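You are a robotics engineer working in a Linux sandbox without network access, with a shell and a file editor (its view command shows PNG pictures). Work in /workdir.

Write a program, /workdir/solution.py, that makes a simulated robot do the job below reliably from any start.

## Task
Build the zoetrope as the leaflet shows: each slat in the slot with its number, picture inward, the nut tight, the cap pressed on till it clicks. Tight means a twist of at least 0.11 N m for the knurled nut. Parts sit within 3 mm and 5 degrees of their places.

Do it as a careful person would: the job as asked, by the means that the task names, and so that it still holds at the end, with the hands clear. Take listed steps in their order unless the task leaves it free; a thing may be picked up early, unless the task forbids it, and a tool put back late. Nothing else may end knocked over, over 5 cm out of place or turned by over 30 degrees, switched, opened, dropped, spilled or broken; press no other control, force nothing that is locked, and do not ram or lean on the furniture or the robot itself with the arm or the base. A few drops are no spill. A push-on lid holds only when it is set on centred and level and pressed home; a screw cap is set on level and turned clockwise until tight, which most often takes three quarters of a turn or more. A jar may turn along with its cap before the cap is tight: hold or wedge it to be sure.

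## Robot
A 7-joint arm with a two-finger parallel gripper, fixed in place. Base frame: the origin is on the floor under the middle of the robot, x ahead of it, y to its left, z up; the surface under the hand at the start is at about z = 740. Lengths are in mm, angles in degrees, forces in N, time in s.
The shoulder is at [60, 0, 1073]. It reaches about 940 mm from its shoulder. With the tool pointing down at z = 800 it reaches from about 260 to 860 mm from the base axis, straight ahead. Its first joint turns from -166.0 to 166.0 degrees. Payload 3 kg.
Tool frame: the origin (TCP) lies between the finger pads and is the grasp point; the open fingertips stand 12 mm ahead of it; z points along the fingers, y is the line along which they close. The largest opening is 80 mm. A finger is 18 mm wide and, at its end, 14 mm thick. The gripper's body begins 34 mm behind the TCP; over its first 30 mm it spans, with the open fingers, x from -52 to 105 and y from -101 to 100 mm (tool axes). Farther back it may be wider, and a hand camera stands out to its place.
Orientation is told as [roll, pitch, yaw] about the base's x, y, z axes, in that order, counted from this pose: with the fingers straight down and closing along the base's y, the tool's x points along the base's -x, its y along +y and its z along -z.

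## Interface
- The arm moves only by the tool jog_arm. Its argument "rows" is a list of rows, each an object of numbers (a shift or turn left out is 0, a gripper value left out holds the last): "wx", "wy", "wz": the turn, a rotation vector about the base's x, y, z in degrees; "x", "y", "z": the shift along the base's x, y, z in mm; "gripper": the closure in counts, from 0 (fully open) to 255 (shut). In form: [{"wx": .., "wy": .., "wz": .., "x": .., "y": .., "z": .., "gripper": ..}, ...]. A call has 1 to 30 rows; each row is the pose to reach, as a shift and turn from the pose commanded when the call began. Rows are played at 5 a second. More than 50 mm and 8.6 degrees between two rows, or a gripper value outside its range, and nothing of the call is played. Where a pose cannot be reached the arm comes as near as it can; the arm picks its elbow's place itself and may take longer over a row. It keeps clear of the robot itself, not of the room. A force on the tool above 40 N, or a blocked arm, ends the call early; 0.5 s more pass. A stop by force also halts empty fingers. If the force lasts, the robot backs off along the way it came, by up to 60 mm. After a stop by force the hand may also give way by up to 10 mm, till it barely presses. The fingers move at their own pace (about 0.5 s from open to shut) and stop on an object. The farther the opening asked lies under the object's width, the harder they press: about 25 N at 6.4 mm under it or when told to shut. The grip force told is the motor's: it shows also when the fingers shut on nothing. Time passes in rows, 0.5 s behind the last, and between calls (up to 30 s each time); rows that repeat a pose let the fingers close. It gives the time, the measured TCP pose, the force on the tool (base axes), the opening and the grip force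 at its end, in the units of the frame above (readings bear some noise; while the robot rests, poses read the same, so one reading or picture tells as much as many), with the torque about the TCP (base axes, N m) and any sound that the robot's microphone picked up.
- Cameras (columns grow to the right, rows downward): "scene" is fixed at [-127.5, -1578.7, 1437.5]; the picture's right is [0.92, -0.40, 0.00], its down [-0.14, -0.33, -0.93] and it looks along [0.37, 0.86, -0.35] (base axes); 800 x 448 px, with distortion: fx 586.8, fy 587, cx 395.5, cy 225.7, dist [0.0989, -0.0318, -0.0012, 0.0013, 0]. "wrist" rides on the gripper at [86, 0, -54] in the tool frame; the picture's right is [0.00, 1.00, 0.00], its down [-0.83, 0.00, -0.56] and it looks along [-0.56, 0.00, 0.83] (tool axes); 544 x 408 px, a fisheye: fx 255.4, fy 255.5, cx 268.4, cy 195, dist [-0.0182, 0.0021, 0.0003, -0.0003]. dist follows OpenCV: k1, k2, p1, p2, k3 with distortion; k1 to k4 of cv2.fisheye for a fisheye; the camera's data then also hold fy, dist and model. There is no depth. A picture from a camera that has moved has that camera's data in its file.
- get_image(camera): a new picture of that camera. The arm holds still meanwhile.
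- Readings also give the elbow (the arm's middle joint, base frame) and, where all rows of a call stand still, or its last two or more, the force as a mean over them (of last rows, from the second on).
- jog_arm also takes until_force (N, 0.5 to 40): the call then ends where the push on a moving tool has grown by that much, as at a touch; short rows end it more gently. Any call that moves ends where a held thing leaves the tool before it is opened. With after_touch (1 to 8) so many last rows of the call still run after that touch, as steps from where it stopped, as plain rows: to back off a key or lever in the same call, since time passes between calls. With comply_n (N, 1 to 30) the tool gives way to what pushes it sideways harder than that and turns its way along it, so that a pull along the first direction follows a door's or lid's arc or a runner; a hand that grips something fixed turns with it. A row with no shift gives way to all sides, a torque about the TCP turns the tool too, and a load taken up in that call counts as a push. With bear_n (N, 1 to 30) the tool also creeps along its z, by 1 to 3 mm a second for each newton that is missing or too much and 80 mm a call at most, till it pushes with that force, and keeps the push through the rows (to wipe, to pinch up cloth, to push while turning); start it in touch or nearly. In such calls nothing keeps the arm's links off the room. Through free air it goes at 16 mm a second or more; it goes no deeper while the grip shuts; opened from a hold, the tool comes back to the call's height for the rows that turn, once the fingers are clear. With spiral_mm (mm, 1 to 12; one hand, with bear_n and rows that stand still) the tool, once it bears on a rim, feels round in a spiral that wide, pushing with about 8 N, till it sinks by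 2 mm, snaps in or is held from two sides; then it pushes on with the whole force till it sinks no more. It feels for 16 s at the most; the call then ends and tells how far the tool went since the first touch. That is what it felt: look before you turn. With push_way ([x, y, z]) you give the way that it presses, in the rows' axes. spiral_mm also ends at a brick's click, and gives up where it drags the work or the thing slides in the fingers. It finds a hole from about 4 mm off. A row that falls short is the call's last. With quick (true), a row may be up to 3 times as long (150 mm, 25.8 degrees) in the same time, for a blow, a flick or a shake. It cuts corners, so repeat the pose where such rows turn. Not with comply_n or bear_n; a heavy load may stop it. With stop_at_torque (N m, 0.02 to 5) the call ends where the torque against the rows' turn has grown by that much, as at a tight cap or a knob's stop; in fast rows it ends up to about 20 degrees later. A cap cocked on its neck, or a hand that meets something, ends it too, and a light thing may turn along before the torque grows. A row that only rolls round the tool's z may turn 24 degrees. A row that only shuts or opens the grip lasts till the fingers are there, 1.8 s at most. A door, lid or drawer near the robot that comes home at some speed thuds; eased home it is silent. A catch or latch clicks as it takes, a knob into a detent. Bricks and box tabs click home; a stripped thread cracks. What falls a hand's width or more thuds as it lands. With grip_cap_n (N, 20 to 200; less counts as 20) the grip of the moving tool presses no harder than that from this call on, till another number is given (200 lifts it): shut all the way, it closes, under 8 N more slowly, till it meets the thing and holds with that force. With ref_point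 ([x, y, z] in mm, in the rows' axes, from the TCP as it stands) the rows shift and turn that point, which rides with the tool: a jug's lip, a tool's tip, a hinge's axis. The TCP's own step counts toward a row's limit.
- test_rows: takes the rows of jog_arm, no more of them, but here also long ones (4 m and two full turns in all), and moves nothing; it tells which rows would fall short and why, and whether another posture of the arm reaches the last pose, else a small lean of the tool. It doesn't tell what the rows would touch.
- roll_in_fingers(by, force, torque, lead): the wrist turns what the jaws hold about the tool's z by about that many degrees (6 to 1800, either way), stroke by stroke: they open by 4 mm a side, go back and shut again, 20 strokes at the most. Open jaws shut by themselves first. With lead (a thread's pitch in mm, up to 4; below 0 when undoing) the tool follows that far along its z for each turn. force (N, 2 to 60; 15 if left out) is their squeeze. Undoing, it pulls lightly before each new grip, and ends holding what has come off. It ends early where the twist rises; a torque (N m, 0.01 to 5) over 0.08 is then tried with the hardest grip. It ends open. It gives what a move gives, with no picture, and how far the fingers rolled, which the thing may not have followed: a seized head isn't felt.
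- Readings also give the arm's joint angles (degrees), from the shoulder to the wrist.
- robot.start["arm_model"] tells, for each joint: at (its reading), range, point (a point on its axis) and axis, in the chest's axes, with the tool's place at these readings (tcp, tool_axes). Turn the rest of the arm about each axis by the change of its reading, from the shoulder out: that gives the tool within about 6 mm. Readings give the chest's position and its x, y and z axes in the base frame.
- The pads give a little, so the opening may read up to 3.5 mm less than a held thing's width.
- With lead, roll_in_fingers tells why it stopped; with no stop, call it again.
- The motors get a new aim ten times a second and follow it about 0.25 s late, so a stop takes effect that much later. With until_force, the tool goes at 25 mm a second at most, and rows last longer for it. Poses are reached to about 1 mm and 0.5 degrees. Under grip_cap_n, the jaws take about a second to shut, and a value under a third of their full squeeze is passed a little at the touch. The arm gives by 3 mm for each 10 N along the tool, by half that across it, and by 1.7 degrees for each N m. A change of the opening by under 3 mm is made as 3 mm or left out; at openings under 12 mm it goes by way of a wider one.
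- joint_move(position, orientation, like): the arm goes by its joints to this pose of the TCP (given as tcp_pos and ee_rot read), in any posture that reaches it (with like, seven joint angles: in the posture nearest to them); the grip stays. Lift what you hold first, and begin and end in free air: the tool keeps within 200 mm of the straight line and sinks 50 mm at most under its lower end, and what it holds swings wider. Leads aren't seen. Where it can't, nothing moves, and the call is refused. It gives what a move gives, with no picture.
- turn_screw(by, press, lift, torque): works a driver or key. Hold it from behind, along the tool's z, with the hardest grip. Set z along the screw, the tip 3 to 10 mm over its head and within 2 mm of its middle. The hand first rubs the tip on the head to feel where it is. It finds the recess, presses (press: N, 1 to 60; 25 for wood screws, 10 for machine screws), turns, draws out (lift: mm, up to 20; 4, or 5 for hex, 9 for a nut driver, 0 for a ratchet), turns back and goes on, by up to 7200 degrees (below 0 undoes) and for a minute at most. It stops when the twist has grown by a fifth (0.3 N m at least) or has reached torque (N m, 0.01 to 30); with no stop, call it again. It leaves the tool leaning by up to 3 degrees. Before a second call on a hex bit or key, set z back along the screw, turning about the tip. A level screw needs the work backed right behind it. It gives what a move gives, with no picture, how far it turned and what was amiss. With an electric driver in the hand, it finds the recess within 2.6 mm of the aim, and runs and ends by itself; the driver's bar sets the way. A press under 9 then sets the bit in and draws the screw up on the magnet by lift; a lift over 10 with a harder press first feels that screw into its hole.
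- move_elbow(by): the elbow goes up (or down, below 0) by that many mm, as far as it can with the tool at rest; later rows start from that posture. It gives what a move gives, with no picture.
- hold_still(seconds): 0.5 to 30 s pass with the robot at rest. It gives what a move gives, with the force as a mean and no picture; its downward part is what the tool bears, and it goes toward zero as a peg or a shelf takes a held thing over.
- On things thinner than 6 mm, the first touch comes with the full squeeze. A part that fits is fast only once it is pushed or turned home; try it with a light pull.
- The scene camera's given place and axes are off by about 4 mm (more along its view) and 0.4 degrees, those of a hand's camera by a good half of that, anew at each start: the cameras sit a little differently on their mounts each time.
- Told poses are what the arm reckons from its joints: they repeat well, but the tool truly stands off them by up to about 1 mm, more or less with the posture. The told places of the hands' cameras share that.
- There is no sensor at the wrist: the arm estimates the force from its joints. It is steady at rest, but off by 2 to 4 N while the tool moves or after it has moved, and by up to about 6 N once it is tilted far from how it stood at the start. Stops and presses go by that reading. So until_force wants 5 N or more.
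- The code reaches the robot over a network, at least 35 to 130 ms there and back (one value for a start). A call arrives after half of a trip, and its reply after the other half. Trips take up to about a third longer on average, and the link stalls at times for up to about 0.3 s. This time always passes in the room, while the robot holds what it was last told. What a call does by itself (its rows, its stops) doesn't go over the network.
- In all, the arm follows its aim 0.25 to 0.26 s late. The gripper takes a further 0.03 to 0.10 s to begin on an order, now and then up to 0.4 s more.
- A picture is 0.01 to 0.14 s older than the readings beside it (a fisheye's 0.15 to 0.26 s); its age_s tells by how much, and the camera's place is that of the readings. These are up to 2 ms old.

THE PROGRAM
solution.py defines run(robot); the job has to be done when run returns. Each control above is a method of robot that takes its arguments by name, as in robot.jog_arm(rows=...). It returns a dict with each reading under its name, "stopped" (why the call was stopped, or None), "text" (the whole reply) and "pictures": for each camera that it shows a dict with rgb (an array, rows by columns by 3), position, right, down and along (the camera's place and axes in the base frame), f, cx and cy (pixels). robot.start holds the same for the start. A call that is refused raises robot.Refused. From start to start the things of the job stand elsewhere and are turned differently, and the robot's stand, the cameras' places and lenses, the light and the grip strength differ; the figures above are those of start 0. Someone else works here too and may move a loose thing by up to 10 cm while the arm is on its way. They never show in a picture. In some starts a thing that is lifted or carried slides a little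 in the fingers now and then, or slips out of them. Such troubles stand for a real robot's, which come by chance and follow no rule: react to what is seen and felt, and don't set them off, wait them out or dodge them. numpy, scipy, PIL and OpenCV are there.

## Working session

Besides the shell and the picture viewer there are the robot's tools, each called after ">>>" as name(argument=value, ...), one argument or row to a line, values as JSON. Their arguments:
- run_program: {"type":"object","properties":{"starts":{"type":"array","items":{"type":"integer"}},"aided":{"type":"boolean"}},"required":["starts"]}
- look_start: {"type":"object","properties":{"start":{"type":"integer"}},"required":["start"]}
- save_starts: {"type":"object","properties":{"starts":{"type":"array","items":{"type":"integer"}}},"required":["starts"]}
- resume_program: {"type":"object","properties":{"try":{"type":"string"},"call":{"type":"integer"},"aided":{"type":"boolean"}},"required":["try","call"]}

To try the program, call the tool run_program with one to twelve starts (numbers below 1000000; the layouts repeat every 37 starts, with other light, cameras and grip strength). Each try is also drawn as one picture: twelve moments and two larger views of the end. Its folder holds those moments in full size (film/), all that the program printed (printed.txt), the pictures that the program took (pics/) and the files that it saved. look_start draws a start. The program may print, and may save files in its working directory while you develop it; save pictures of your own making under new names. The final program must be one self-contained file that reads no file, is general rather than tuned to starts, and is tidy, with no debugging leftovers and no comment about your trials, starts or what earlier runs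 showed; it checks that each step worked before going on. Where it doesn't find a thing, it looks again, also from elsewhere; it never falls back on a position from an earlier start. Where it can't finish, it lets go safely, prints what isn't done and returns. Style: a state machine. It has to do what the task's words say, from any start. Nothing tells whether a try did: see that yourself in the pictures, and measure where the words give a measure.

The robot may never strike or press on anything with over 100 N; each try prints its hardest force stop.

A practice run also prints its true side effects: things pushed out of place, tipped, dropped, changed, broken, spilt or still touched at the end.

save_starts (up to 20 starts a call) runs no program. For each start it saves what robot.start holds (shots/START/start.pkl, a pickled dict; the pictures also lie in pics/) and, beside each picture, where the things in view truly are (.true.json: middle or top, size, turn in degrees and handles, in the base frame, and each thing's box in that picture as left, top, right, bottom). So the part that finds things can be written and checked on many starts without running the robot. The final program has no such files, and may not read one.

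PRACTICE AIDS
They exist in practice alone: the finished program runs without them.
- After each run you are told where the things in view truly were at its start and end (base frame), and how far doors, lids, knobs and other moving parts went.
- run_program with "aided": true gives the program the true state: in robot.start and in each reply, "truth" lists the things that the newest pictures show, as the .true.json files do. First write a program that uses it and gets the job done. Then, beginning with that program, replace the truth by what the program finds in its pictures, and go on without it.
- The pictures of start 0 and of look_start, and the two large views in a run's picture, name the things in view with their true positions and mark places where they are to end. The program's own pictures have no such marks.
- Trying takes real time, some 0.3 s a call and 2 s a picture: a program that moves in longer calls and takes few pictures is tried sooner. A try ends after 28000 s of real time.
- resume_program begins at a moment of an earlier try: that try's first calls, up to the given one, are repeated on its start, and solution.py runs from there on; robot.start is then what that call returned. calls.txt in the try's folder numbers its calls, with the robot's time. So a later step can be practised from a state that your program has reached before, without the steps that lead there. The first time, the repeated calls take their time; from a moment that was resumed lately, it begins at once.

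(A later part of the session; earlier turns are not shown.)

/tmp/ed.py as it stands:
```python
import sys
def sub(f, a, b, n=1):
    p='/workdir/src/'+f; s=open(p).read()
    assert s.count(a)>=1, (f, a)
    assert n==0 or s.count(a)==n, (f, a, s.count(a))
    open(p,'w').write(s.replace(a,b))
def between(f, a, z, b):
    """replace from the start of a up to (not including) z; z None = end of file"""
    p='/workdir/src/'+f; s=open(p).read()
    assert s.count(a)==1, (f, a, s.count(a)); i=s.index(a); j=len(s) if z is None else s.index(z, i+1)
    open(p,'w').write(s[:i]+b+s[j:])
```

```bash
cd /workdir; cat src/*.py dev/rec.py | diff - solution.py && echo same; cat dev/rec.py; cat dev/lg.sh; cat dev/ed.py; cat dev/off.py
```

```text
same


# ---- dev only
import pickle, time, traceback, builtins, os
np.set_printoptions(precision=1, suppress=True, linewidth=220)
_log = open('log.txt', 'a')
def print(*a, **k):
    builtins.print(*a, **k, file=_log, flush=True)
class Rec:
    count = 0; truth = []; calls = 0; own = 0; budget = 1500; job = None; skip = False
class OutOfBudget(BaseException): pass
class Proxy:
    """Counts calls, logs stops and sounds."""
    def __init__(self, robot): self._r = robot; self.start = robot.start; self.Refused = robot.Refused
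    def __getattr__(self, name):
        def call(**k):
            Rec.calls += 1; Rec.own += 1
            if Rec.own > Rec.budget: raise OutOfBudget()
            try: o = getattr(self._r, name)(**k)
            except self._r.Refused as e:
                print('   ! refused', Rec.calls, name, str(e)[:200], {a: np.round(b).tolist() for a, b in k.items() if a != 'rows'}); raise
            text = o.get('text', '')
            heard = [l for l in text.split('\n') if 'heard' in l]
            if heard or (o.get('stopped') and ('until_force' not in k or 'left' in o['stopped'] or 'limit' in o['stopped'])) or 'hold nothing' in text or 'out of reach' in text:
                print('   !', Rec.calls, name, 't=%.0f' % o['t'], o['tcp_pos'], o['finger_gap'], (o.get('stopped') or '')[:150], [h[-80:] for h in heard], o['wrist_force'][2], 'reach' * ('out of reach' in text))
            return o
        return call
THINGS = (*ORDER, FOOT, LEAFLET, *RACKS)
def key(t): return None if t is None else THINGS.index(t)
def unkey(k): return None if k is None else THINGS[k]
def pack(b):
    return dict(table=b.table, wood=b.wood, free_spots=b.free_spots, away=[key(t) for t in b.away], done=[key(t) for t in b.done], postponed=[key(t) for t in b.postponed],
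                stands={key(t): (key(h), h.slots.index(p) if h and p in h.slots else (p.place, p.axes)) for t, (h, p) in b.stands.items()})
def unpack(b, d):
    b.table, b.wood, b.free_spots = d['table'], d['wood'], d['free_spots']
    b.away, b.done = {unkey(k) for k in d['away']}, [unkey(k) for k in d['done']]
    b.postponed = {unkey(k) for k in d.get('postponed', [])}
    b.stands = {unkey(t): (unkey(h), unkey(h).slots[p] if isinstance(p, int) else Pose(*p)) for t, (h, p) in d['stands'].items()}
def _rec_look(self):
    self.settle()
    o = self.robot.get_image(camera="wrist")
    Rec.truth = o.get('truth', [])
    pic = o['pictures']['wrist']; job = Rec.job; load = job.pilot.load
    pickle.dump(dict(pic=pic, p=self.tool.place, R=self.tool.axes, gap=self.gap, errors=self.errors, truth=Rec.truth, bench=pack(job.bench), call=Rec.calls,
                     load=load and (key(load[0]), load[1].__dict__)), open('p%03d.pkl' % Rec.count, 'wb'))
    Rec.count += 1
    if load and Rec.truth:
        thing, grip = load; pose = grip.holding(self.tool); mid = pose.world(thing.box[0, 5] / 2 * UP)
        t = min(tr(thing.name.split()[0]), key=lambda t: np.linalg.norm(t['centre'] - mid), default=None)
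        if t:
            off = (t['centre'] - mid) @ self.tool.axes
            if abs(off).max() > 4.5 or t.get('tilt', 0) > 2: print('   HAND', thing.name, 'p', Rec.count - 1, 'off', off, 'tilt', t.get('tilt'), 'gap', self.gap)
    return View(Shot(pic, self.tool, self.gap), self.errors)
Arm.look = _rec_look
def tr(name):
    return [t for t in Rec.truth if name in t['name']]
def dump_state(job):
    load = job.pilot.load
    pickle.dump(dict(bench=pack(job.bench), errors=job.arm.errors, thing=key(job.thing), load=load and (key(load[0]), load[1].__dict__), lost_at=job.lost_at,
                     aim=(job.arm.aim.place, job.arm.aim.axes), dragged=[job.dragged[r] for r in RACKS], upright=job.slats_upright), open('state_%04d.pkl' % Rec.calls, 'wb'))
def resume(robot, run, call):
    d = pickle.load(open('/workdir/runs/%s/state_%04d.pkl' % (run, call), 'rb'))
    first = pickle.load(open('/workdir/runs/%s/start.pkl' % run, 'rb'))
    p = Proxy(robot); p.start = {**first, **{k: v for k, v in robot.start.items() if k != 'arm_model'}}
    job = Rec.job = Job(p); unpack(job.bench, d['bench']); job.arm.errors = d['errors']; job.thing = unkey(d['thing']); job.lost_at = d['lost_at']
    job.pilot.load = d['load'] and (unkey(d['load'][0]), Grip(**d['load'][1])); job.arm.aim = Pose(*d['aim']); job.dragged = dict(zip(RACKS, d['dragged'])); job.slats_upright = d.get('upright', False)
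    Rec.calls = call; pickle.dump(first, open('start.pkl', 'wb'))
    return job
def fresh(robot):
    pickle.dump({k: v for k, v in robot.start.items() if k not in ('pictures', 'truth')}, open('start.pkl', 'wb'))
    Rec.job = Job(Proxy(robot))
    return Rec.job
_step = Job.step
def step(self, state):
    dump_state(self)
    if state in (State.RECOVER, State.SEARCH, State.GIVE_UP, State.POSTPONE): print('  TROUBLE', self.trouble)
    if state is not State.CHOOSE: print('%s %s t=%.0f p=%d c=%d' % (state.name, self.thing and self.thing.name, self.arm.reply['t'], Rec.count, Rec.calls))
    t0 = time.process_time()
    r = _step(self, state)
    if time.process_time() - t0 > 6: print('   slow', state.name, round(time.process_time() - t0))
    return r
Job.step = step
_sink = Hand.sink
def sink(self, mouth, depth, force):
    r = _sink(self, mouth, depth, force)
    if r != depth: print('   sink %.1f of %.1f' % (r, depth), mouth.place, self.arm.reply['wrist_force'])
    return r
Hand.sink = sink
_ml = Job.measure_leans
def ml(self):
    r = _ml(self); print('   leans', np.array(list(r[0].values())), 'p', Rec.count)
    if HOOP in self.bench.done:
        fit = fit_outline(r[1], HOOP.outline, self.bench.home(HOOP).raised(2), TILTING, 7)
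        print('   hoop', fit.pose.place - self.bench.home(HOOP).place, 'tilt %.1f share %.2f' % (fit.pose.tilt, fit.share()))
    return r
Job.measure_leans = ml
_take = Hand.take
def take(self, thing, pose, grip):
    if grip.axes[2, 2] > -0.999 or grip.cost > 15: print('   grip', thing.name, 'tilt %.0f cost %.0f w %.0f' % (180 - grip.tilt, grip.cost, grip.width), grip.true)
    return _take(self, thing, pose, grip)
Hand.take = take
def versus(thing, pose):
    mid = pose.world(thing.middle); t = min(tr(thing.name.split()[0]), key=lambda t: np.linalg.norm(t['centre'] - mid), default=None)
    return '%s tilt %.0f' % (mid.round(), pose.tilt) + (' true tilt %s err %s' % (t.get('tilt'), (mid - t['centre']).round()) if t else '')
_best = Hunt.best
def best(self, guesses, seeds, *a):
    r = _best(self, guesses, seeds, *a); print('   hunt p%d' % Rec.count, ' '.join('%.2f' % v[0] for v in r), versus(self.thing, r[0][1])); return r
Hunt.best = best
_ef = Bench.enter_fallen
def ef(self, thing, pose):
    _ef(self, thing, pose); print('   FOUND', thing.name, self.holder(thing) and self.holder(thing).name, versus(thing, self.pose(thing)))
Bench.enter_fallen = ef
_mh = Scout.measure_held
def mh(self, spin):
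    thing, a = self.pilot.load; _mh(self, spin); b = self.pilot.load[1]; tool = self.arm.tool
    print('   held', (b.holding(tool).place - a.holding(tool).place) @ tool.axes, 'turn %.1f' % angle_between(a.axes, b.axes), versus(thing, b.holding(tool)))
Scout.measure_held = mh
_gu = Job.give_up
def gu(self):
    # dev: go on past a slat that is lost, to see more of the job
    if Rec.skip and self.thing in SLATS and self.thing not in self.bench.done and not self.hand.thing and self.count('skip') < 4:
        print('   SKIP', self.thing.name, [(t['centre'], t['yaw'], t['tilt']) for t in tr('slat') if t.get('tilt', 0) > 5])
        self.bench.done.append(self.thing); self.bench.away.add(self.thing); return State.CHOOSE
    return _gu(self)
Job.give_up = gu
def guarded(f):
    try: f()
    except OutOfBudget: print('OUT OF BUDGET')
    except Exception: print(traceback.format_exc())
    print('END calls', Rec.calls, 'done', len(Rec.job.bench.done))
def run(robot):
    guarded(fresh(robot).run)
_wr = Hand.wring
def wr(self, twist):
    seen = []; _settle = self.arm.settle
    def settle(*a): _settle(*a); seen.append(round(float(self.arm.moment[2]), 2))
    self.arm.settle = settle
    try: r = _wr(self, twist)
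    finally: del self.arm.settle
    print('   twist', r, seen, 'grip', self.arm.reply['grasp_force']); return r
Hand.wring = wr
_cf = Hunt.confirm
def cf(self, guess):
    r = _cf(self, guess); print('   confirm %.2f' % r[0], versus(self.thing, r[1])); return r
Hunt.confirm = cf
_fs = Planner.free_spot
def fs(self, thing, grip):
    r = _fs(self, thing, grip)
    if r: print('   down at', r.place.round(), 'tool tilt %.0f thing tilt %.0f' % (180 - r.tilt, grip.holding(r).tilt))
    return r
Planner.free_spot = fs
#!/bin/bash
# short view of a run's logs
for d in /workdir/runs/$1_start${2:-*}; do echo "== $(basename $d)"; grep -v '^FETCH\|^SEAT_SLAT\|^THREAD\|^TIGHTEN\|^PRESS\|^SURVEY\|^STRAIGHTEN\|slow \|heard: snap\|rose to the torque\|sink 1[78]\.. of 24\|sink [678]\.. of 12\|^RECOVER\|^SEAT_HOOP\|^INSPECT\|   grip \|twist\|HAND\|leans' $d/log.txt | sed 's/; the commanded pose is now the measured one//' | uniq | cut -c1-${3:-170}; grep leans $d/log.txt | tail -1; done
import sys
def sub(f, a, b, n=1):
    p='/workdir/src/'+f.replace('.py','')+'.py'; s=open(p).read()
    assert s.count(a)>=1, (f, a)
    assert n==0 or s.count(a)==n, (f, a, s.count(a))
    open(p,'w').write(s.replace(a,b))
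def between(f, a, z, b):
    """replace from the start of a up to (not including) z; z None = end of file"""
    p='/workdir/src/'+f.replace('.py','')+'.py'; s=open(p).read()
    assert s.count(a)==1, (f, a, s.count(a)); i=s.index(a); j=len(s) if z is None else s.index(z, i+1)
    open(p,'w').write(s[:i]+b+s[j:])
import sys, os, builtins; sys.path.insert(0,'/workdir/dev')
os.chdir('/workdir/tmp')
exec(open('/workdir/dev/sol.py').read() + open('/workdir/dev/rec.py').read().split('def _rec_look')[0])
print = builtins.print
from vu import load, save, mont, plane
import glob
np.set_printoptions(precision=2, suppress=True, linewidth=170)
def S(f):
    d = load(f); return Shot(d['pic'], Pose(np.array(d['p']), d['R']), d['gap'])
def draw(v, outline=None, fit=None, i=0, s=1.5, crop=None, pose=None, im=None):
    if im is None: im = cv2.resize(v.shot.picture['rgb'], None, fx=s, fy=s, interpolation=cv2.INTER_CUBIC)
    if outline is None: return im
    pose = pose or fit.pose
    pts, _, shows = outline(pose.local(v.origin))
    Q = (v.pixels(pose.world(pts)) + .5) * s - .5
    for p, a, g in zip(Q, fit.seen[i] if fit else shows, fit.met[i] if fit else shows):
        if a: cv2.circle(im, tuple(p.round().astype(int)), 1, (0, 255, 0) if g else (0, 0, 255), -1)
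    if crop:
        c = Q.mean(0).astype(int); im = np.pad(im, ((crop, crop), (crop, crop), (0, 0)))[max(c[1], 0):c[1] + 2 * crop, max(c[0], 0):c[0] + 2 * crop]
    return im
def out(ims, cols, f='a'): save('/workdir/tmp/%s.png' % f, mont(ims, cols))
T = load('/workdir/data/T.pkl')
def true(s, n):
    k = [k for k in T[s] if n in k]
    return T[s][k[0]] if k else []
def surv(s):
    f = '/workdir/data/%d/cal.pkl' % s
    e, t = load(f) if os.path.exists(f) else (np.zeros(9), 740.0)
    return [View(S(f), e) for f in ['/workdir/data/%d/s%d.pkl' % (s, k) for k in range(11)] if os.path.exists(f)], t
def P(run, i, e=None):
    """run like '033_start0'; picture i"""
    d = load('/workdir/runs/%s/p%03d.pkl' % (run, i))
    v = View(Shot(d['pic'], Pose(np.array(d['p']), d['R']), d['gap']), d['errors'] if e is None else e); v.truth = d['truth']; v.d = d
    return v
class FakeRobot:
    def __init__(self, s): self.start = load('/workdir/shots/%d/start.pkl' % (s % 37))
def job_at(run, i):
    """The job as it stood at picture i of a run."""
    v = P(run, i); job = Job(FakeRobot(0)); job.arm.chain = Chain(load('/workdir/runs/%s/start.pkl' % run))
    unpack(job.bench, v.d['bench']); job.arm.errors = v.d['errors']; job.arm.aim = job.arm.tool = v.shot.tool
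    job.pilot.load = v.d['load'] and (unkey(v.d['load'][0]), Grip(**v.d['load'][1]))
    return job
def layout(s):
    job = Job(FakeRobot(s)); unpack(job.bench, load('/workdir/data/%d/bench2.pkl' % s)); return job
```

```bash
cd /workdir; cp -a src/* src_059/; cat src/10_head.py src/15_kit.py src/20_view.py
```

```text
"""Builds the zoetrope of the leaflet, guided by the wrist camera and by touch.

Order: column, bearing, disk, collar, nut, cap, slats 1 to 12, hoop.
Lengths are in mm and angles in degrees, in the robot's base frame.
"""
from collections import Counter
from contextlib import nullcontext, suppress
from copy import copy
from dataclasses import dataclass, replace
from enum import Enum, auto
from functools import cached_property, partial
from itertools import islice, product

import cv2
import numpy as np
from scipy.optimize import least_squares, linear_sum_assignment
from scipy.signal import fftconvolve
from scipy.spatial import cKDTree
from scipy.spatial.transform import Rotation


class Setback(Exception):
    """A step did not work out and may be tried again."""


class Lost(Setback):
    """A thing does not show where it was."""

    def __init__(self, thing):
        super().__init__(f"the {thing.name} is not where it was")
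        self.thing = thing


class GiveUp(Exception):
    """The job cannot be finished."""


# ---------------------------------------------------------------- geometry

FRONT, SIDE, UP = np.eye(3)
TOOL_DOWN = np.diag([-1.0, 1.0, -1.0])


def turn(vector):
    return Rotation.from_rotvec(vector, degrees=True).as_matrix()


def turn_between(start, end):
    return Rotation.from_matrix(end @ start.T).as_rotvec(degrees=True)


def angle_between(start, end):
    return float(np.degrees(np.arccos(np.clip(((start * end).sum() - 1) / 2, -1, 1))))


def heading(angle):
    a = np.radians(angle)
    return np.stack([np.cos(a), np.sin(a), np.zeros_like(a, float)], -1)


def bearing_of(vector):
    return float(np.degrees(np.arctan2(vector[1], vector[0])))


def wrap(angle):
    return (angle + 180) % 360 - 180


def unit(vectors):
    return vectors / (np.linalg.norm(vectors, axis=-1, keepdims=True) + 1e-9)


def at(point, z):
    return np.array([point[0], point[1], z], float)


def apart(a, b):
    return float(np.hypot(a[0] - b[0], a[1] - b[1]))


def ring(radius, z, count=None):
    count = count or int(radius) + 6
    return radius * heading(np.arange(count) * 360 / count) + z * UP


def lattice(xs, ys, zs):
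    return np.stack(np.meshgrid(xs, ys, zs), -1).reshape(-1, 3).astype(float)


def tool_axes(yaw, lean=0.0, roll=0.0):
    """The tool pointing down; a positive lean raises its camera side."""
    return Rotation.from_euler("xyz", [roll, lean, yaw], degrees=True).as_matrix() @ TOOL_DOWN


@dataclass(frozen=True, eq=False)
class Pose:
    """A place with three axes, which stand as columns."""
    place: np.ndarray
    axes: np.ndarray

    @property
    def facing(self):
        return bearing_of(self.axes[:, 0])

    @property
    def tilt(self):
        return float(np.degrees(np.arccos(np.clip(self.axes[2, 2], -1, 1))))

    def world(self, points):
        return self.place + points @ self.axes.T

    def local(self, points):
        return (points - self.place) @ self.axes

    def carry(self, other):
        """A pose that is told in this frame, as seen from outside."""
        return replace(other, place=self.world(other.place), axes=self.axes @ other.axes)

    def relate(self, other):
        """A pose as told in this frame."""
        return replace(other, place=self.local(other.place), axes=self.axes.T @ other.axes)

    def shifted(self, by):
        return replace(self, place=self.place + by)

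    def raised(self, by):
        return self.shifted(by * UP)

    def backed(self, by):
        """A pose of the tool, drawn upward between the planes of its pads."""
        return self.shifted(by * unit(UP - self.axes[2, 1] * self.axes[:, 1]))

    def spun(self, by):
        return replace(self, axes=turn(by * UP) @ self.axes)


def upright(place, facing=0.0):
    return Pose(np.array(place, float), turn(facing * UP))


# ---------------------------------------------------------------- the hand

# Boxes in the tool frame, mirrored in y: x from and to, y from and to, z from and to.
HAND = np.array([[-19, 19, 0, 102, -55, -34], [-25, 25, 0, 102, -100, -55], [-31, 31, 0, 104, -158, -100],
                 [-53, 0, 0, 17, -86, -44], [73, 113, 0, 16, -95, -50], [0, 80, 0, 16, -104, -68]], float)
FINGERS = np.array([[-9, 9, 0, 14.5, -5, 12], [-10, 10, 0, 27, -34, -5]], float)
CAMERA = np.array([86, 0, -54.0])


def box_distance(points, boxes):
    outside = np.maximum(np.maximum(boxes[:, 0::2] - points[:, None], points[:, None] - boxes[:, 1::2]), 0)
    return np.sqrt((outside ** 2).sum(-1).min(initial=1e6))


def box_depth(boxes, axes):
    """How far below the TCP the lowest corner of mirrored boxes lies."""
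    x, y, z = -axes[2]
    return ((x * boxes[:, :2]).max(1) + abs(y) * boxes[:, 3] + (z * boxes[:, 4:]).max(1)).max()


def cylinder_distance(points, origin, axis, start, end, radius):
    """The least distance of points from a cylinder that reaches from start to end along an axis."""
    along = (points - origin) @ axis
    off = np.linalg.norm(points - origin - along[:, None] * axis, axis=1)
    return np.hypot(np.maximum(off - radius, 0), along - np.clip(along, start, end)).min(initial=1e3)


@dataclass(frozen=True, eq=False)
class Grip(Pose):
    """A pose of the tool with its opening, the width it will shut on, and how much it is disliked.

    With a true grip a thing can go straight to its place in the zoetrope.
    """
    opening: float = 80.0
    width: float = 0.0
    cost: float = 0.0
    true: bool = False

    @property
    def fingers(self):
        return FINGERS + np.array([0, 0, 1, 1, 0, 0]) * self.opening / 2

    @classmethod
    def poke(cls, point, yaw, lean=0.0):
        """The shut fingers with their lowest edge on a point."""
        axes = tool_axes(yaw, lean)
        return cls(point - axes @ [-9 * np.sign(lean), 0, 12], axes, 0, 0, abs(lean))

    def holding(self, tool):
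        """The pose of a thing that the tool holds with this grip, which is told in the thing's frame."""
        axes = tool.axes @ self.axes.T
        return Pose(tool.place - axes @ self.place, axes)

    def dearer(self, by):
        return replace(self, cost=self.cost + by)

    def over(self, level):
        """The same grip, raised where its fingertips would touch a level."""
        return self.raised(max(0.0, level + 1.2 + box_depth(self.fingers, self.axes) - self.place[2]))


# ---------------------------------------------------------------- the kit
#
# Each thing has its own frame, with z up from the middle of its underside and x to its front. In that frame it tells
#   points:  points on its surface, to keep clear of;
#   outline: points on its edges, their tangents, and which of them show from an eye;
#   skin:    patches of its surface, as points, normals as long as their areas, and paints (see paint_evidence);
#   rests:   the turns from upright with which it may be laid on the bench, the best first;
#   tips:    the tilts from those at which it may be let go;
#   flips:   the half turns about its middle that leave its outline as it is;
#   stances: the tilts at which it comes to rest on a level, if it is round;
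#   grips:   the ways to take hold of it;
#   rise:    how far the hand has to go straight up from there.

def join(*pieces):
    return tuple(np.concatenate(column) for column in zip(*pieces))


def circle_edge(radius, z, count, shows=True):
    return ring(radius, z, count), np.cross(UP, ring(1, 0, count)), np.broadcast_to(shows, count)


def line_edge(points, tangent, shows=True):
    return points, np.broadcast_to(tangent, points.shape), np.broadcast_to(shows, len(points))


def wall_view(eye, radius, z, count):
    """How squarely the eye looks at a round wall, at each point of a ring on it."""
    return (unit(eye - ring(radius, z, count)) * ring(1, 0, count)).sum(1)


def wall_edges(eye, radius, low, high):
    """The two lines along which a round wall turns away from the eye."""
    distance = max(radius, np.hypot(*eye[:2]))
    graze, heights = np.degrees(np.arccos(radius / distance)), lattice(0, 0, np.arange(low + 2, high - 1, 2))
    return join(*(line_edge(radius * heading(bearing_of(eye) + by) + heights, UP, abs(eye[2] - low) < 4 * distance)
                  for by in (graze, -graze)))


def patches(points, normals, area, paint=0):
    return points, np.broadcast_to(normals * area / len(points), points.shape), np.full(len(points), paint)


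def wall_patches(radius, low, high):
    return join(*(patches(ring(radius, z, 14), ring(1, 0, 14), 2 * np.pi * radius * (high - low) / 3)
                  for z in np.interp([0.1, 0.5, 0.9], [0, 1], [low, high])))


def posed(outline, *poses):
    """The outline of things that stand at these poses within a frame."""
    def together(eye):
        pieces = (outline(pose.local(eye)) for pose in poses)
        return join(*((pose.world(points), tangents @ pose.axes.T, shows)
                      for pose, (points, tangents, shows) in zip(poses, pieces)))
    return together


class Thing:
    name = ""
    slots = ()
    rests = flips = (0 * UP,)
    stances = ()
    tips = (0, 12, -12, 24, -24)
    rise = 45

    @cached_property
    def box(self):
        return np.stack([self.points.min(0), self.points.max(0)], 1).reshape(1, 6)

    @cached_property
    def middle(self):
        return self.box[0, 5] / 2 * UP

    @cached_property
    def straight(self):
        """The grips from straight above."""
        return [grip for grip in self.grips if grip.cost == 0]

    def lying(self, spot, axes):
        """Its pose with these axes, its middle over a spot, and its lowest point as high as that."""
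        return Pose(spot - at(axes @ self.middle, (self.points @ axes[2]).min()), axes)


class Round(Thing):
    """A small turned part with a hole through it, which is the same either way up."""
    rests = flips = (0 * UP, 180 * SIDE)
    tips = tuple(range(-36, 37, 6))
    stances = (0, 90)
    slides = True

    def __init__(self, name, tint, radius, height, hole, grip, bevel=0.1):
        self.name, self.tint = name, tint
        self.radius, self.height, self.hole, self.grip, self.bevel = radius, height, hole, grip, bevel

    @cached_property
    def points(self):
        return np.concatenate([ring(r, z) for r in (3, self.radius) for z in (0, self.height)])

    def rim(self, eye, radius, z, up):
        """The edge of a face that looks up or down."""
        return circle_edge(radius - self.bevel, z, 40, (wall_view(eye, radius, z, 40) > 0) | (up * (eye[2] - z) > 0))

    def bore(self, eye):
        return join(circle_edge(self.hole, self.height, 20, eye[2] > self.height),
                    circle_edge(self.hole, 0, 20, eye[2] < 0))

    def outline(self, eye):
        r, h = self.radius, self.height
        return join(self.rim(eye, r, 0, -1), self.rim(eye, r, h, 1), wall_edges(eye, r, 0, h), self.bore(eye))

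    @cached_property
    def skin(self):
        r, h = self.radius, self.height
        return join(wall_patches(r, 0, h), *(patches(ring(0.75 * r, z, 14), up * UP, np.pi * r * r)
                                             for z, up in ((0, -1), (h, 1))))

    @cached_property
    def grips(self):
        """Straight from above; leaning or off its middle, to reach farther; or from any side, to stand it up again."""
        width, slip = 2 * self.radius, min(6.5, self.height / 2 - 1)
        grips = []
        for yaw, lean, off in product(np.arange(0, 360, 7.5), (0, 10, -10, 16, -18, 20, 24, 28, 32, 36, 44),
                                      (0, slip, -slip)):
            straight = lean == 0 and off == 0
            true = straight or self.slides
            grips.append(Grip(off * heading(yaw) + self.grip * UP, tool_axes(yaw, lean), width + 14, width,
                              15 * (not straight) + 30 * (not true) + abs(lean) + 2 * abs(off), true))
        grips += [Grip(slip * heading(yaw) + (self.grip + 4.5) * UP, tool_axes(yaw, 30), width + 14, width, 130)
                  for yaw in np.arange(0, 360, 3.75)]
        for yaw, lean in product(range(0, 360, 15), range(-180, 180, 3)):
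            tilt = min(abs(wrap(lean + rest[1] - 12)) for rest in self.rests)
            grips.append(Grip(self.middle, tool_axes(yaw, lean), width + 14, width, 150 + 6 * max(tilt - 36, 0)))
        return grips


class Fastener(Round):
    """A part for the spindle's tip, which has to be the right way up; from its head it is first laid on its side."""
    rests = flips = Thing.flips
    tips = (*Round.tips, 90, -90, 96, -96, 102, -102, 108, -108, 180)
    stances = (0, 90, 180)
    slides = False


class Nut(Fastener):
    """A knurled disc with a boss under it."""
    stances = (*Fastener.stances, 42)
    BOSS, NECK, UNDERSIDE = 7, 4, 6.5

    def outline(self, eye):
        r, low, high = self.radius, self.UNDERSIDE, self.height
        points, tangents, shows = join(self.rim(eye, self.BOSS, 0, -1), wall_edges(eye, self.BOSS, 0, self.NECK))
        passing = points + (eye - points) * ((low - points[:, 2:]) / (eye[2] - points[:, 2:] + 1e-9))
        boss = points, tangents, shows & ((eye[2] < low) | (np.hypot(*passing.T[:2]) > r))
        return join(self.rim(eye, r, low, -1), self.rim(eye, r, high, 1), wall_edges(eye, r, low, high), boss,
                    self.bore(eye))

    @cached_property
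    def skin(self):
        r, low = self.radius, self.UNDERSIDE
        return join(wall_patches(r, low, self.height), patches(ring(0.75 * r, self.height, 14), UP, np.pi * r * r),
                    patches(ring(0.75 * r, low, 14), -UP, np.pi * r * r), wall_patches(self.BOSS, 0, low))


class Cap(Fastener):
    """A short tube under a dome."""

    def outline(self, eye):
        r, centre = self.radius, (self.height - self.radius) * UP
        sight = unit(eye - centre)
        side = unit(np.cross(UP, sight))
        round_it = ring(1, 0, 40) @ np.array([side, np.cross(sight, side), sight])
        dome = centre + r * round_it, np.cross(sight, round_it), round_it[:, 2] > -0.01
        return join(self.rim(eye, r, 0, -1), wall_edges(eye, r, 0, centre[2]),
                    circle_edge(self.hole, 0, 20, eye[2] < 0), dome)

    @cached_property
    def skin(self):
        r, wall = self.radius, self.height - self.radius
        domes = (ring(np.sqrt(1 - z * z), z, 14) for z in (0.17, 0.5, 0.87))
        return join(wall_patches(r, 0, wall), patches(ring(0.75 * r, 0, 14), -UP, np.pi * r * r),
                    *(patches(r * dome + wall * UP, dome, 2 * np.pi * r * r / 3) for dome in domes))


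class Disk(Round):
    """The drum's slotted floor with its hub; its x points to slot 1."""
    rests = flips = Thing.flips
    tips, stances = Thing.tips, Thing.stances
    RADIUS, FLOOR, RIM, SLOTS = 100.5, 6.2, 14.7, 87.9

    @cached_property
    def points(self):
        return np.concatenate([ring(r, z) for r, z in ((self.RADIUS, 0), (self.RADIUS, self.RIM), (91, self.RIM),
                                                       (82, self.RIM), (self.radius, self.height), (20, 12))])

    @cached_property
    def slots(self):
        return [upright(self.SLOTS * heading(out) + self.FLOOR * UP, out + 180) for out in range(0, -360, -30)]

    def floor(self, eye, turned, filled):
        """Points along twelve rays on its floor, and which are hidden by neither the hub nor a filled slot's slat."""
        angle, radius = (m.ravel() for m in np.meshgrid(turned - 30 * np.arange(12), np.arange(34, 76, 4.0)))
        points = radius[:, None] * heading(angle) + self.FLOOR * UP
        sight = (eye - points) / np.linalg.norm((eye - points)[:, :2], axis=1, keepdims=True)
        to_axis = -(points * sight)[:, :2].sum(1)
        miss = radius ** 2 - to_axis ** 2
        hidden = (to_axis > 0) & (miss < self.radius ** 2) & (to_axis * sight[:, 2] < 75)
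        wall = points + (to_axis + np.sqrt(self.SLOTS ** 2 - miss))[:, None] * sight
        for slot in filled:
            _, side, up = slot.local(wall).T
            hidden |= (wall[:, :2] @ slot.place[:2] > 0) & (abs(side) < 24) & (up < Slat.HEIGHT + 4)
        return points, heading(angle), ~hidden

    def outline(self, eye, filled=()):
        """The dark lines between the sectors of its floor."""
        return self.floor(eye, 15, filled)


class Foot(Thing):
    name = "foot"
    RADIUS, EDGE, TOP, SHOULDER, SPINDLE = 67, 8.3, 22, 112, 137
    points = np.concatenate([ring(RADIUS, EDGE), ring(45, 15), ring(22, TOP),
                             *(ring(4, z) for z in range(SPINDLE, TOP, -8))])

    def outline(self, eye):
        return circle_edge(self.RADIUS, self.EDGE, 120, wall_view(eye, self.RADIUS, self.EDGE, 120) < 0)


class Hoop(Thing):
    name, tint = "hoop", "red"
    rise = 80
    INNER, OUTER, SKIRT, HEIGHT = 83.4, 98.2, 98.5, 14
    points = np.concatenate([ring(INNER, HEIGHT), ring(91, HEIGHT), ring(SKIRT, HEIGHT), ring(SKIRT, 0)])
    skin = join(patches(ring(86, HEIGHT, 24), UP, 4200), patches(ring(96, HEIGHT, 24), UP, 4200),
                patches(ring(SKIRT, 6, 24), ring(1, 0, 24), 8700))

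    def outline(self, eye):
        wall_shows = wall_view(eye, self.OUTER, self.HEIGHT, 90) > -0.1 * unit(eye)[2]
        far = -wall_view(eye, self.INNER, self.HEIGHT, 90)
        return join(circle_edge(self.OUTER, self.HEIGHT, 90, ~wall_shows), circle_edge(self.SKIRT, 0, 90, wall_shows),
                    circle_edge(self.INNER, self.HEIGHT, 90, (far < 0.1) | (far > 0.8)),
                    circle_edge(self.SKIRT - 1, 0, 90, far > 0.85))

    @cached_property
    def grips(self):
        width = self.OUTER - self.INNER
        return [Grip((self.INNER + width / 2) * heading(out) + 17 * UP, tool_axes(out + 90 * side, lean), 34, width,
                     2 * abs(lean), True) for out, side, lean in product(range(0, 360, 15), (1, -1), (0, 20))]


class Slat(Thing):
    """A picture slat: black, with a white panel on its front that bears a ball of its own hue."""
    rests = (90 * SIDE, -90 * SIDE, 90 * FRONT, -90 * FRONT, 0 * UP)
    flips = (0 * UP, 180 * FRONT, 180 * SIDE, 180 * UP)
    rise = 110
    WIDTH, THICK, HEIGHT, PANEL_BOTTOM, PANEL_TOP = 41, 5, 96, 22, 65.5
    HUES = np.array([2, 16, 32, 50, 80, 127, 169, 194, 228, 268, 306, 341])
    points = lattice([-THICK / 2, THICK / 2], np.linspace(-WIDTH / 2, WIDTH / 2, 7), np.linspace(0, HEIGHT, 11))

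    def __init__(self, number):
        self.number, self.name, self.hue = number, f"slat {number}", self.HUES[number - 1]
        self.ball = np.array([self.THICK / 2, 0, 32.5 + 21.7 * np.sin(np.pi * (number - 1) / 12)])

    @cached_property
    def skin(self):
        """Its front, its back with a small pale numeral near the foot, and its rims."""
        x, y, across = self.THICK / 2, self.WIDTH / 2, [-16, -6, 6, 16]
        return join(patches(lattice(x, across, [4, 10, 92]), FRONT, 850),
                    patches(lattice(x, [-16, 16], [70, 77, 85]), FRONT, 500),
                    patches(lattice(x, [-14, 14], [26, 35, 44, 53, 61]), FRONT, 900, paint=1),
                    patches(lattice(x, [-14, 0, 14], 17), FRONT, 300, paint=2),
                    patches(self.ball + lattice(0, [-4, 4], [-4, 4]), FRONT, 900, paint=2),
                    patches(lattice(-x, [-16, 16], np.arange(4, 93, 11)), -FRONT, 2200),
                    patches(lattice(-x, 0, [4, 48, 72, 92]), -FRONT, 1200),
                    patches(lattice(-x, [-2, 2], [21, 24, 27]), -FRONT, 300, paint=1),
                    *(patches(lattice(0, side * y, [4, 33, 63, 92]), side * SIDE, 300) for side in (1, -1)),
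                    *(patches(lattice(0, [-16, 16], z), up * UP, 130) for z, up in ((0, -1), (self.HEIGHT, 1))))

    def outline(self, eye):
        """The edges of its box that part a face in sight from a hidden one."""
        half, pieces = np.array([self.THICK, self.WIDTH, self.HEIGHT]) / 2, []
        for along, count in enumerate((3, 7, 10)):
            run, others = np.eye(3)[along], np.delete(np.eye(3), along, 0)
            for signs in product((1, -1), repeat=2):
                faces = signs * (others @ (eye - self.middle)) > others @ half
                points = self.middle + half * (signs @ others + np.linspace(-1, 1, count + 2)[1:-1, None] * run)
                pieces.append(line_edge(points, run, faces.sum() == 1))
        return join(*pieces)

    @classmethod
    def head(cls, eye):
        """The outline of its black head while it stands."""
        across, down, back = np.arange(-16, 17, 4), cls.HEIGHT - np.arange(3, 28, 4), -np.sign(eye[0]) * cls.THICK / 2
        sides = (line_edge(lattice(back if side * eye[1] > cls.WIDTH / 2 else -back, side * cls.WIDTH / 2, down), UP)
                 for side in (1, -1))
        return join(line_edge(lattice(back, across, cls.HEIGHT), SIDE),
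                    line_edge(lattice(cls.THICK / 2, across, cls.PANEL_TOP), SIDE, eye[0] > 30), *sides)

    @cached_property
    def grips(self):
        """By its faces, leaning in its plane; or, for when it has fallen, by its edges from the front or the back."""
        leans, depths = (0, 8, -8, 16, -16, 22, -22, 30, 38, 45, -45, -60, 89), ((8, 0), (4, 4), (-3, 60))
        faces = [Grip(np.array([0, off, self.HEIGHT - depth]), tool_axes(90 * side, lean), 22, self.THICK,
                      abs(lean) + 30 * (abs(lean) > 22) + abs(off) + cost, True)
                 for side, lean, off, (depth, cost) in product((1, -1), leans, (0, 10, -10), depths)]
        edges = [Grip(height * UP - 6 * tool_axes(yaw, lean)[:, 2], tool_axes(yaw, lean), self.WIDTH + 18, self.WIDTH,
                      60 + abs(height - 68) / 2 + abs(abs(lean) - 50) / 4)
                 for yaw, lean, height in product((0, 180), (-48, -56, -68, -89, 72, 89, -115), (68, 82, 48, 28, 12))]
        return faces + edges

    @cached_property
    def pinches(self):
        """Grips on its very top, which may lean across it, with the opening that just cages it."""
        poses = ((tool_axes(90 * side, 0, roll), np.radians(roll))
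                 for side, roll in product((1, -1), (0, 10, -10, 20, -20, 28, -28)))
        return [Grip((self.HEIGHT - 3) * UP - 8 * axes[:, 2], axes, 24, 6.2 * np.cos(roll) + 6 * abs(np.sin(roll)),
                     2 * abs(np.degrees(roll))) for axes, roll in poses]


class Rack(Thing):
    name = "rack"
    FLOOR, RIM = 6, 19
    points = lattice(np.linspace(-28, 28, 5), np.linspace(-160, 160, 41), RIM)
    slots = [upright(place) for place in lattice(0, np.arange(-130, 131, 52), FLOOR)]


class Leaflet(Thing):
    """The leaflet on its easel; its frame stands in the middle of its lower edge."""
    name = "leaflet"
    WIDTH = 420
    points = np.concatenate([*(lattice(-z / np.sqrt(3), np.linspace(-210, 210, 54), z) for z in range(0, 271, 10)),
                             lattice(np.arange(-195, 0, 15), np.linspace(-210, 210, 28), 3)])


COLUMN = Round("column", "brown", 18, 36, 4.1, grip=26, bevel=0.9)
BEARING = Round("bearing", "grey", 15, 10, 3.9, grip=13.5)
DISK = Disk("disk", "brown", 16, 34, 3.8, grip=28)
COLLAR = Round("collar", "grey", 12, 9, 4.0, grip=13.5)
NUT = Nut("nut", "brass", 14, 14, 3.1, grip=13.5, bevel=0.3)
CAP = Cap("cap", "red", 9, 18, 3.0, grip=16)
FOOT, HOOP, LEAFLET, RACKS = Foot(), Hoop(), Leaflet(), (Rack(), Rack())
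STACK = (COLUMN, BEARING, DISK, COLLAR, NUT, CAP)
SLATS = tuple(Slat(number) for number in range(1, 13))
ORDER = (*STACK, *SLATS, HOOP)

# Each thing's place in the zoetrope: what carries it, and its pose on that.
HOMES = {**{part: (FOOT, upright(z * UP)) for part, z in zip(STACK, (22, 58, 68, 102, 113, 128))},
         **{slat: (DISK, slot) for slat, slot in zip(SLATS, DISK.slots)},
         HOOP: (DISK, upright((Disk.FLOOR + Slat.HEIGHT + 3 - Hoop.HEIGHT) * UP))}


# ---------------------------------------------------------------- pictures

@dataclass
class Shot:
    """A picture of the wrist camera, with the tool's pose and opening."""
    picture: dict
    tool: Pose
    gap: float


class View:
    """A shot with the camera's errors taken out: its mount's shift and turn, and a bias of its told place."""

    def __init__(self, shot, errors):
        picture = shot.picture
        axes = np.stack([picture["right"], picture["down"], picture["along"]], 1)
        self.shot = shot
        self.origin = np.asarray(picture["position"], float) + axes @ errors[:3] - errors[6:9]
        self.axes = axes @ turn(errors[3:6])
        self.focal = np.array([picture["f"], picture["fy"]])
        self.middle = np.array([picture["cx"], picture["cy"]])

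    @cached_property
    def rgb(self):
        return self.shot.picture["rgb"].astype(np.float32)

    def _stretch(self, angle):
        k, s = self.shot.picture["dist"], angle * angle
        return 1 + s * (k[0] + s * (k[1] + s * (k[2] + s * k[3])))

    def pixels(self, points):
        local = (np.asarray(points, float) - self.origin) @ self.axes
        off = np.hypot(local[..., 0], local[..., 1]) + 1e-9
        angle = np.arctan2(off, local[..., 2])
        return self.middle + self.focal * local[..., :2] * (angle * self._stretch(angle) / off)[..., None]

    def rays(self, pixels):
        flat = (np.asarray(pixels, float) - self.middle) / self.focal
        bent = np.hypot(flat[..., 0], flat[..., 1]) + 1e-12
        angle = bent
        for _ in range(5):
            angle = bent / self._stretch(angle)
        local = np.concatenate([flat * (np.sin(angle) / bent)[..., None], np.cos(angle)[..., None]], -1)
        return local @ self.axes.T

    def behind_hand(self, points):
        """Which points the palm or a finger hides."""
        eye = self.shot.tool.local(self.origin)
        x, y, z = np.moveaxis((points - self.origin) @ self.shot.tool.axes, -1, 0)
        front = (eye[0] - 9) / np.maximum(-x, 1e-6)
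        back = np.minimum(front * (eye[0] + 9) / (eye[0] - 9), 1)
        depth, half = eye[2] + front * z, self.shot.gap / 2
        finger = ((depth < 14) & (abs(eye[1] + back * y) > half - 1.5 + 5 * (eye[2] + back * z < -7))
                  & (abs(eye[1] + front * y) < half + 17 + 0.75 * np.clip(-2 - depth, 0, 18)))
        return (front < 1) & (finger | (depth < -29))

    def sample(self, points, image=None):
        """The colours at these points, and which of them are in sight."""
        pixels = self.pixels(points)
        grid = pixels.astype(np.float32).reshape(-1, pixels.shape[-2], 2)
        image = self.rgb if image is None else image
        values = cv2.remap(image, grid, None, cv2.INTER_LINEAR, borderMode=cv2.BORDER_REPLICATE)
        shown = ((pixels > 1) & (pixels < np.array(image.shape[1::-1]) - 2)).all(-1)
        shown &= np.linalg.norm((pixels - self.middle) / self.focal, axis=-1) < 1.05
        return values.reshape(pixels.shape[:-1] + image.shape[2:]), shown & ~self.behind_hand(points)


def level_grid(centre, z, half, step):
    """Points of a level square; rows run along x and columns along y."""
    ticks = np.arange(-round(half / step), round(half / step) + 1) * step
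    x, y = np.meshgrid(centre[0] + ticks, centre[1] + ticks, indexing="ij")
    return np.stack([x, y, np.full_like(x, z, float)], -1)


def blur(image, sigma):
    return cv2.GaussianBlur(image, (0, 0), sigma)
```

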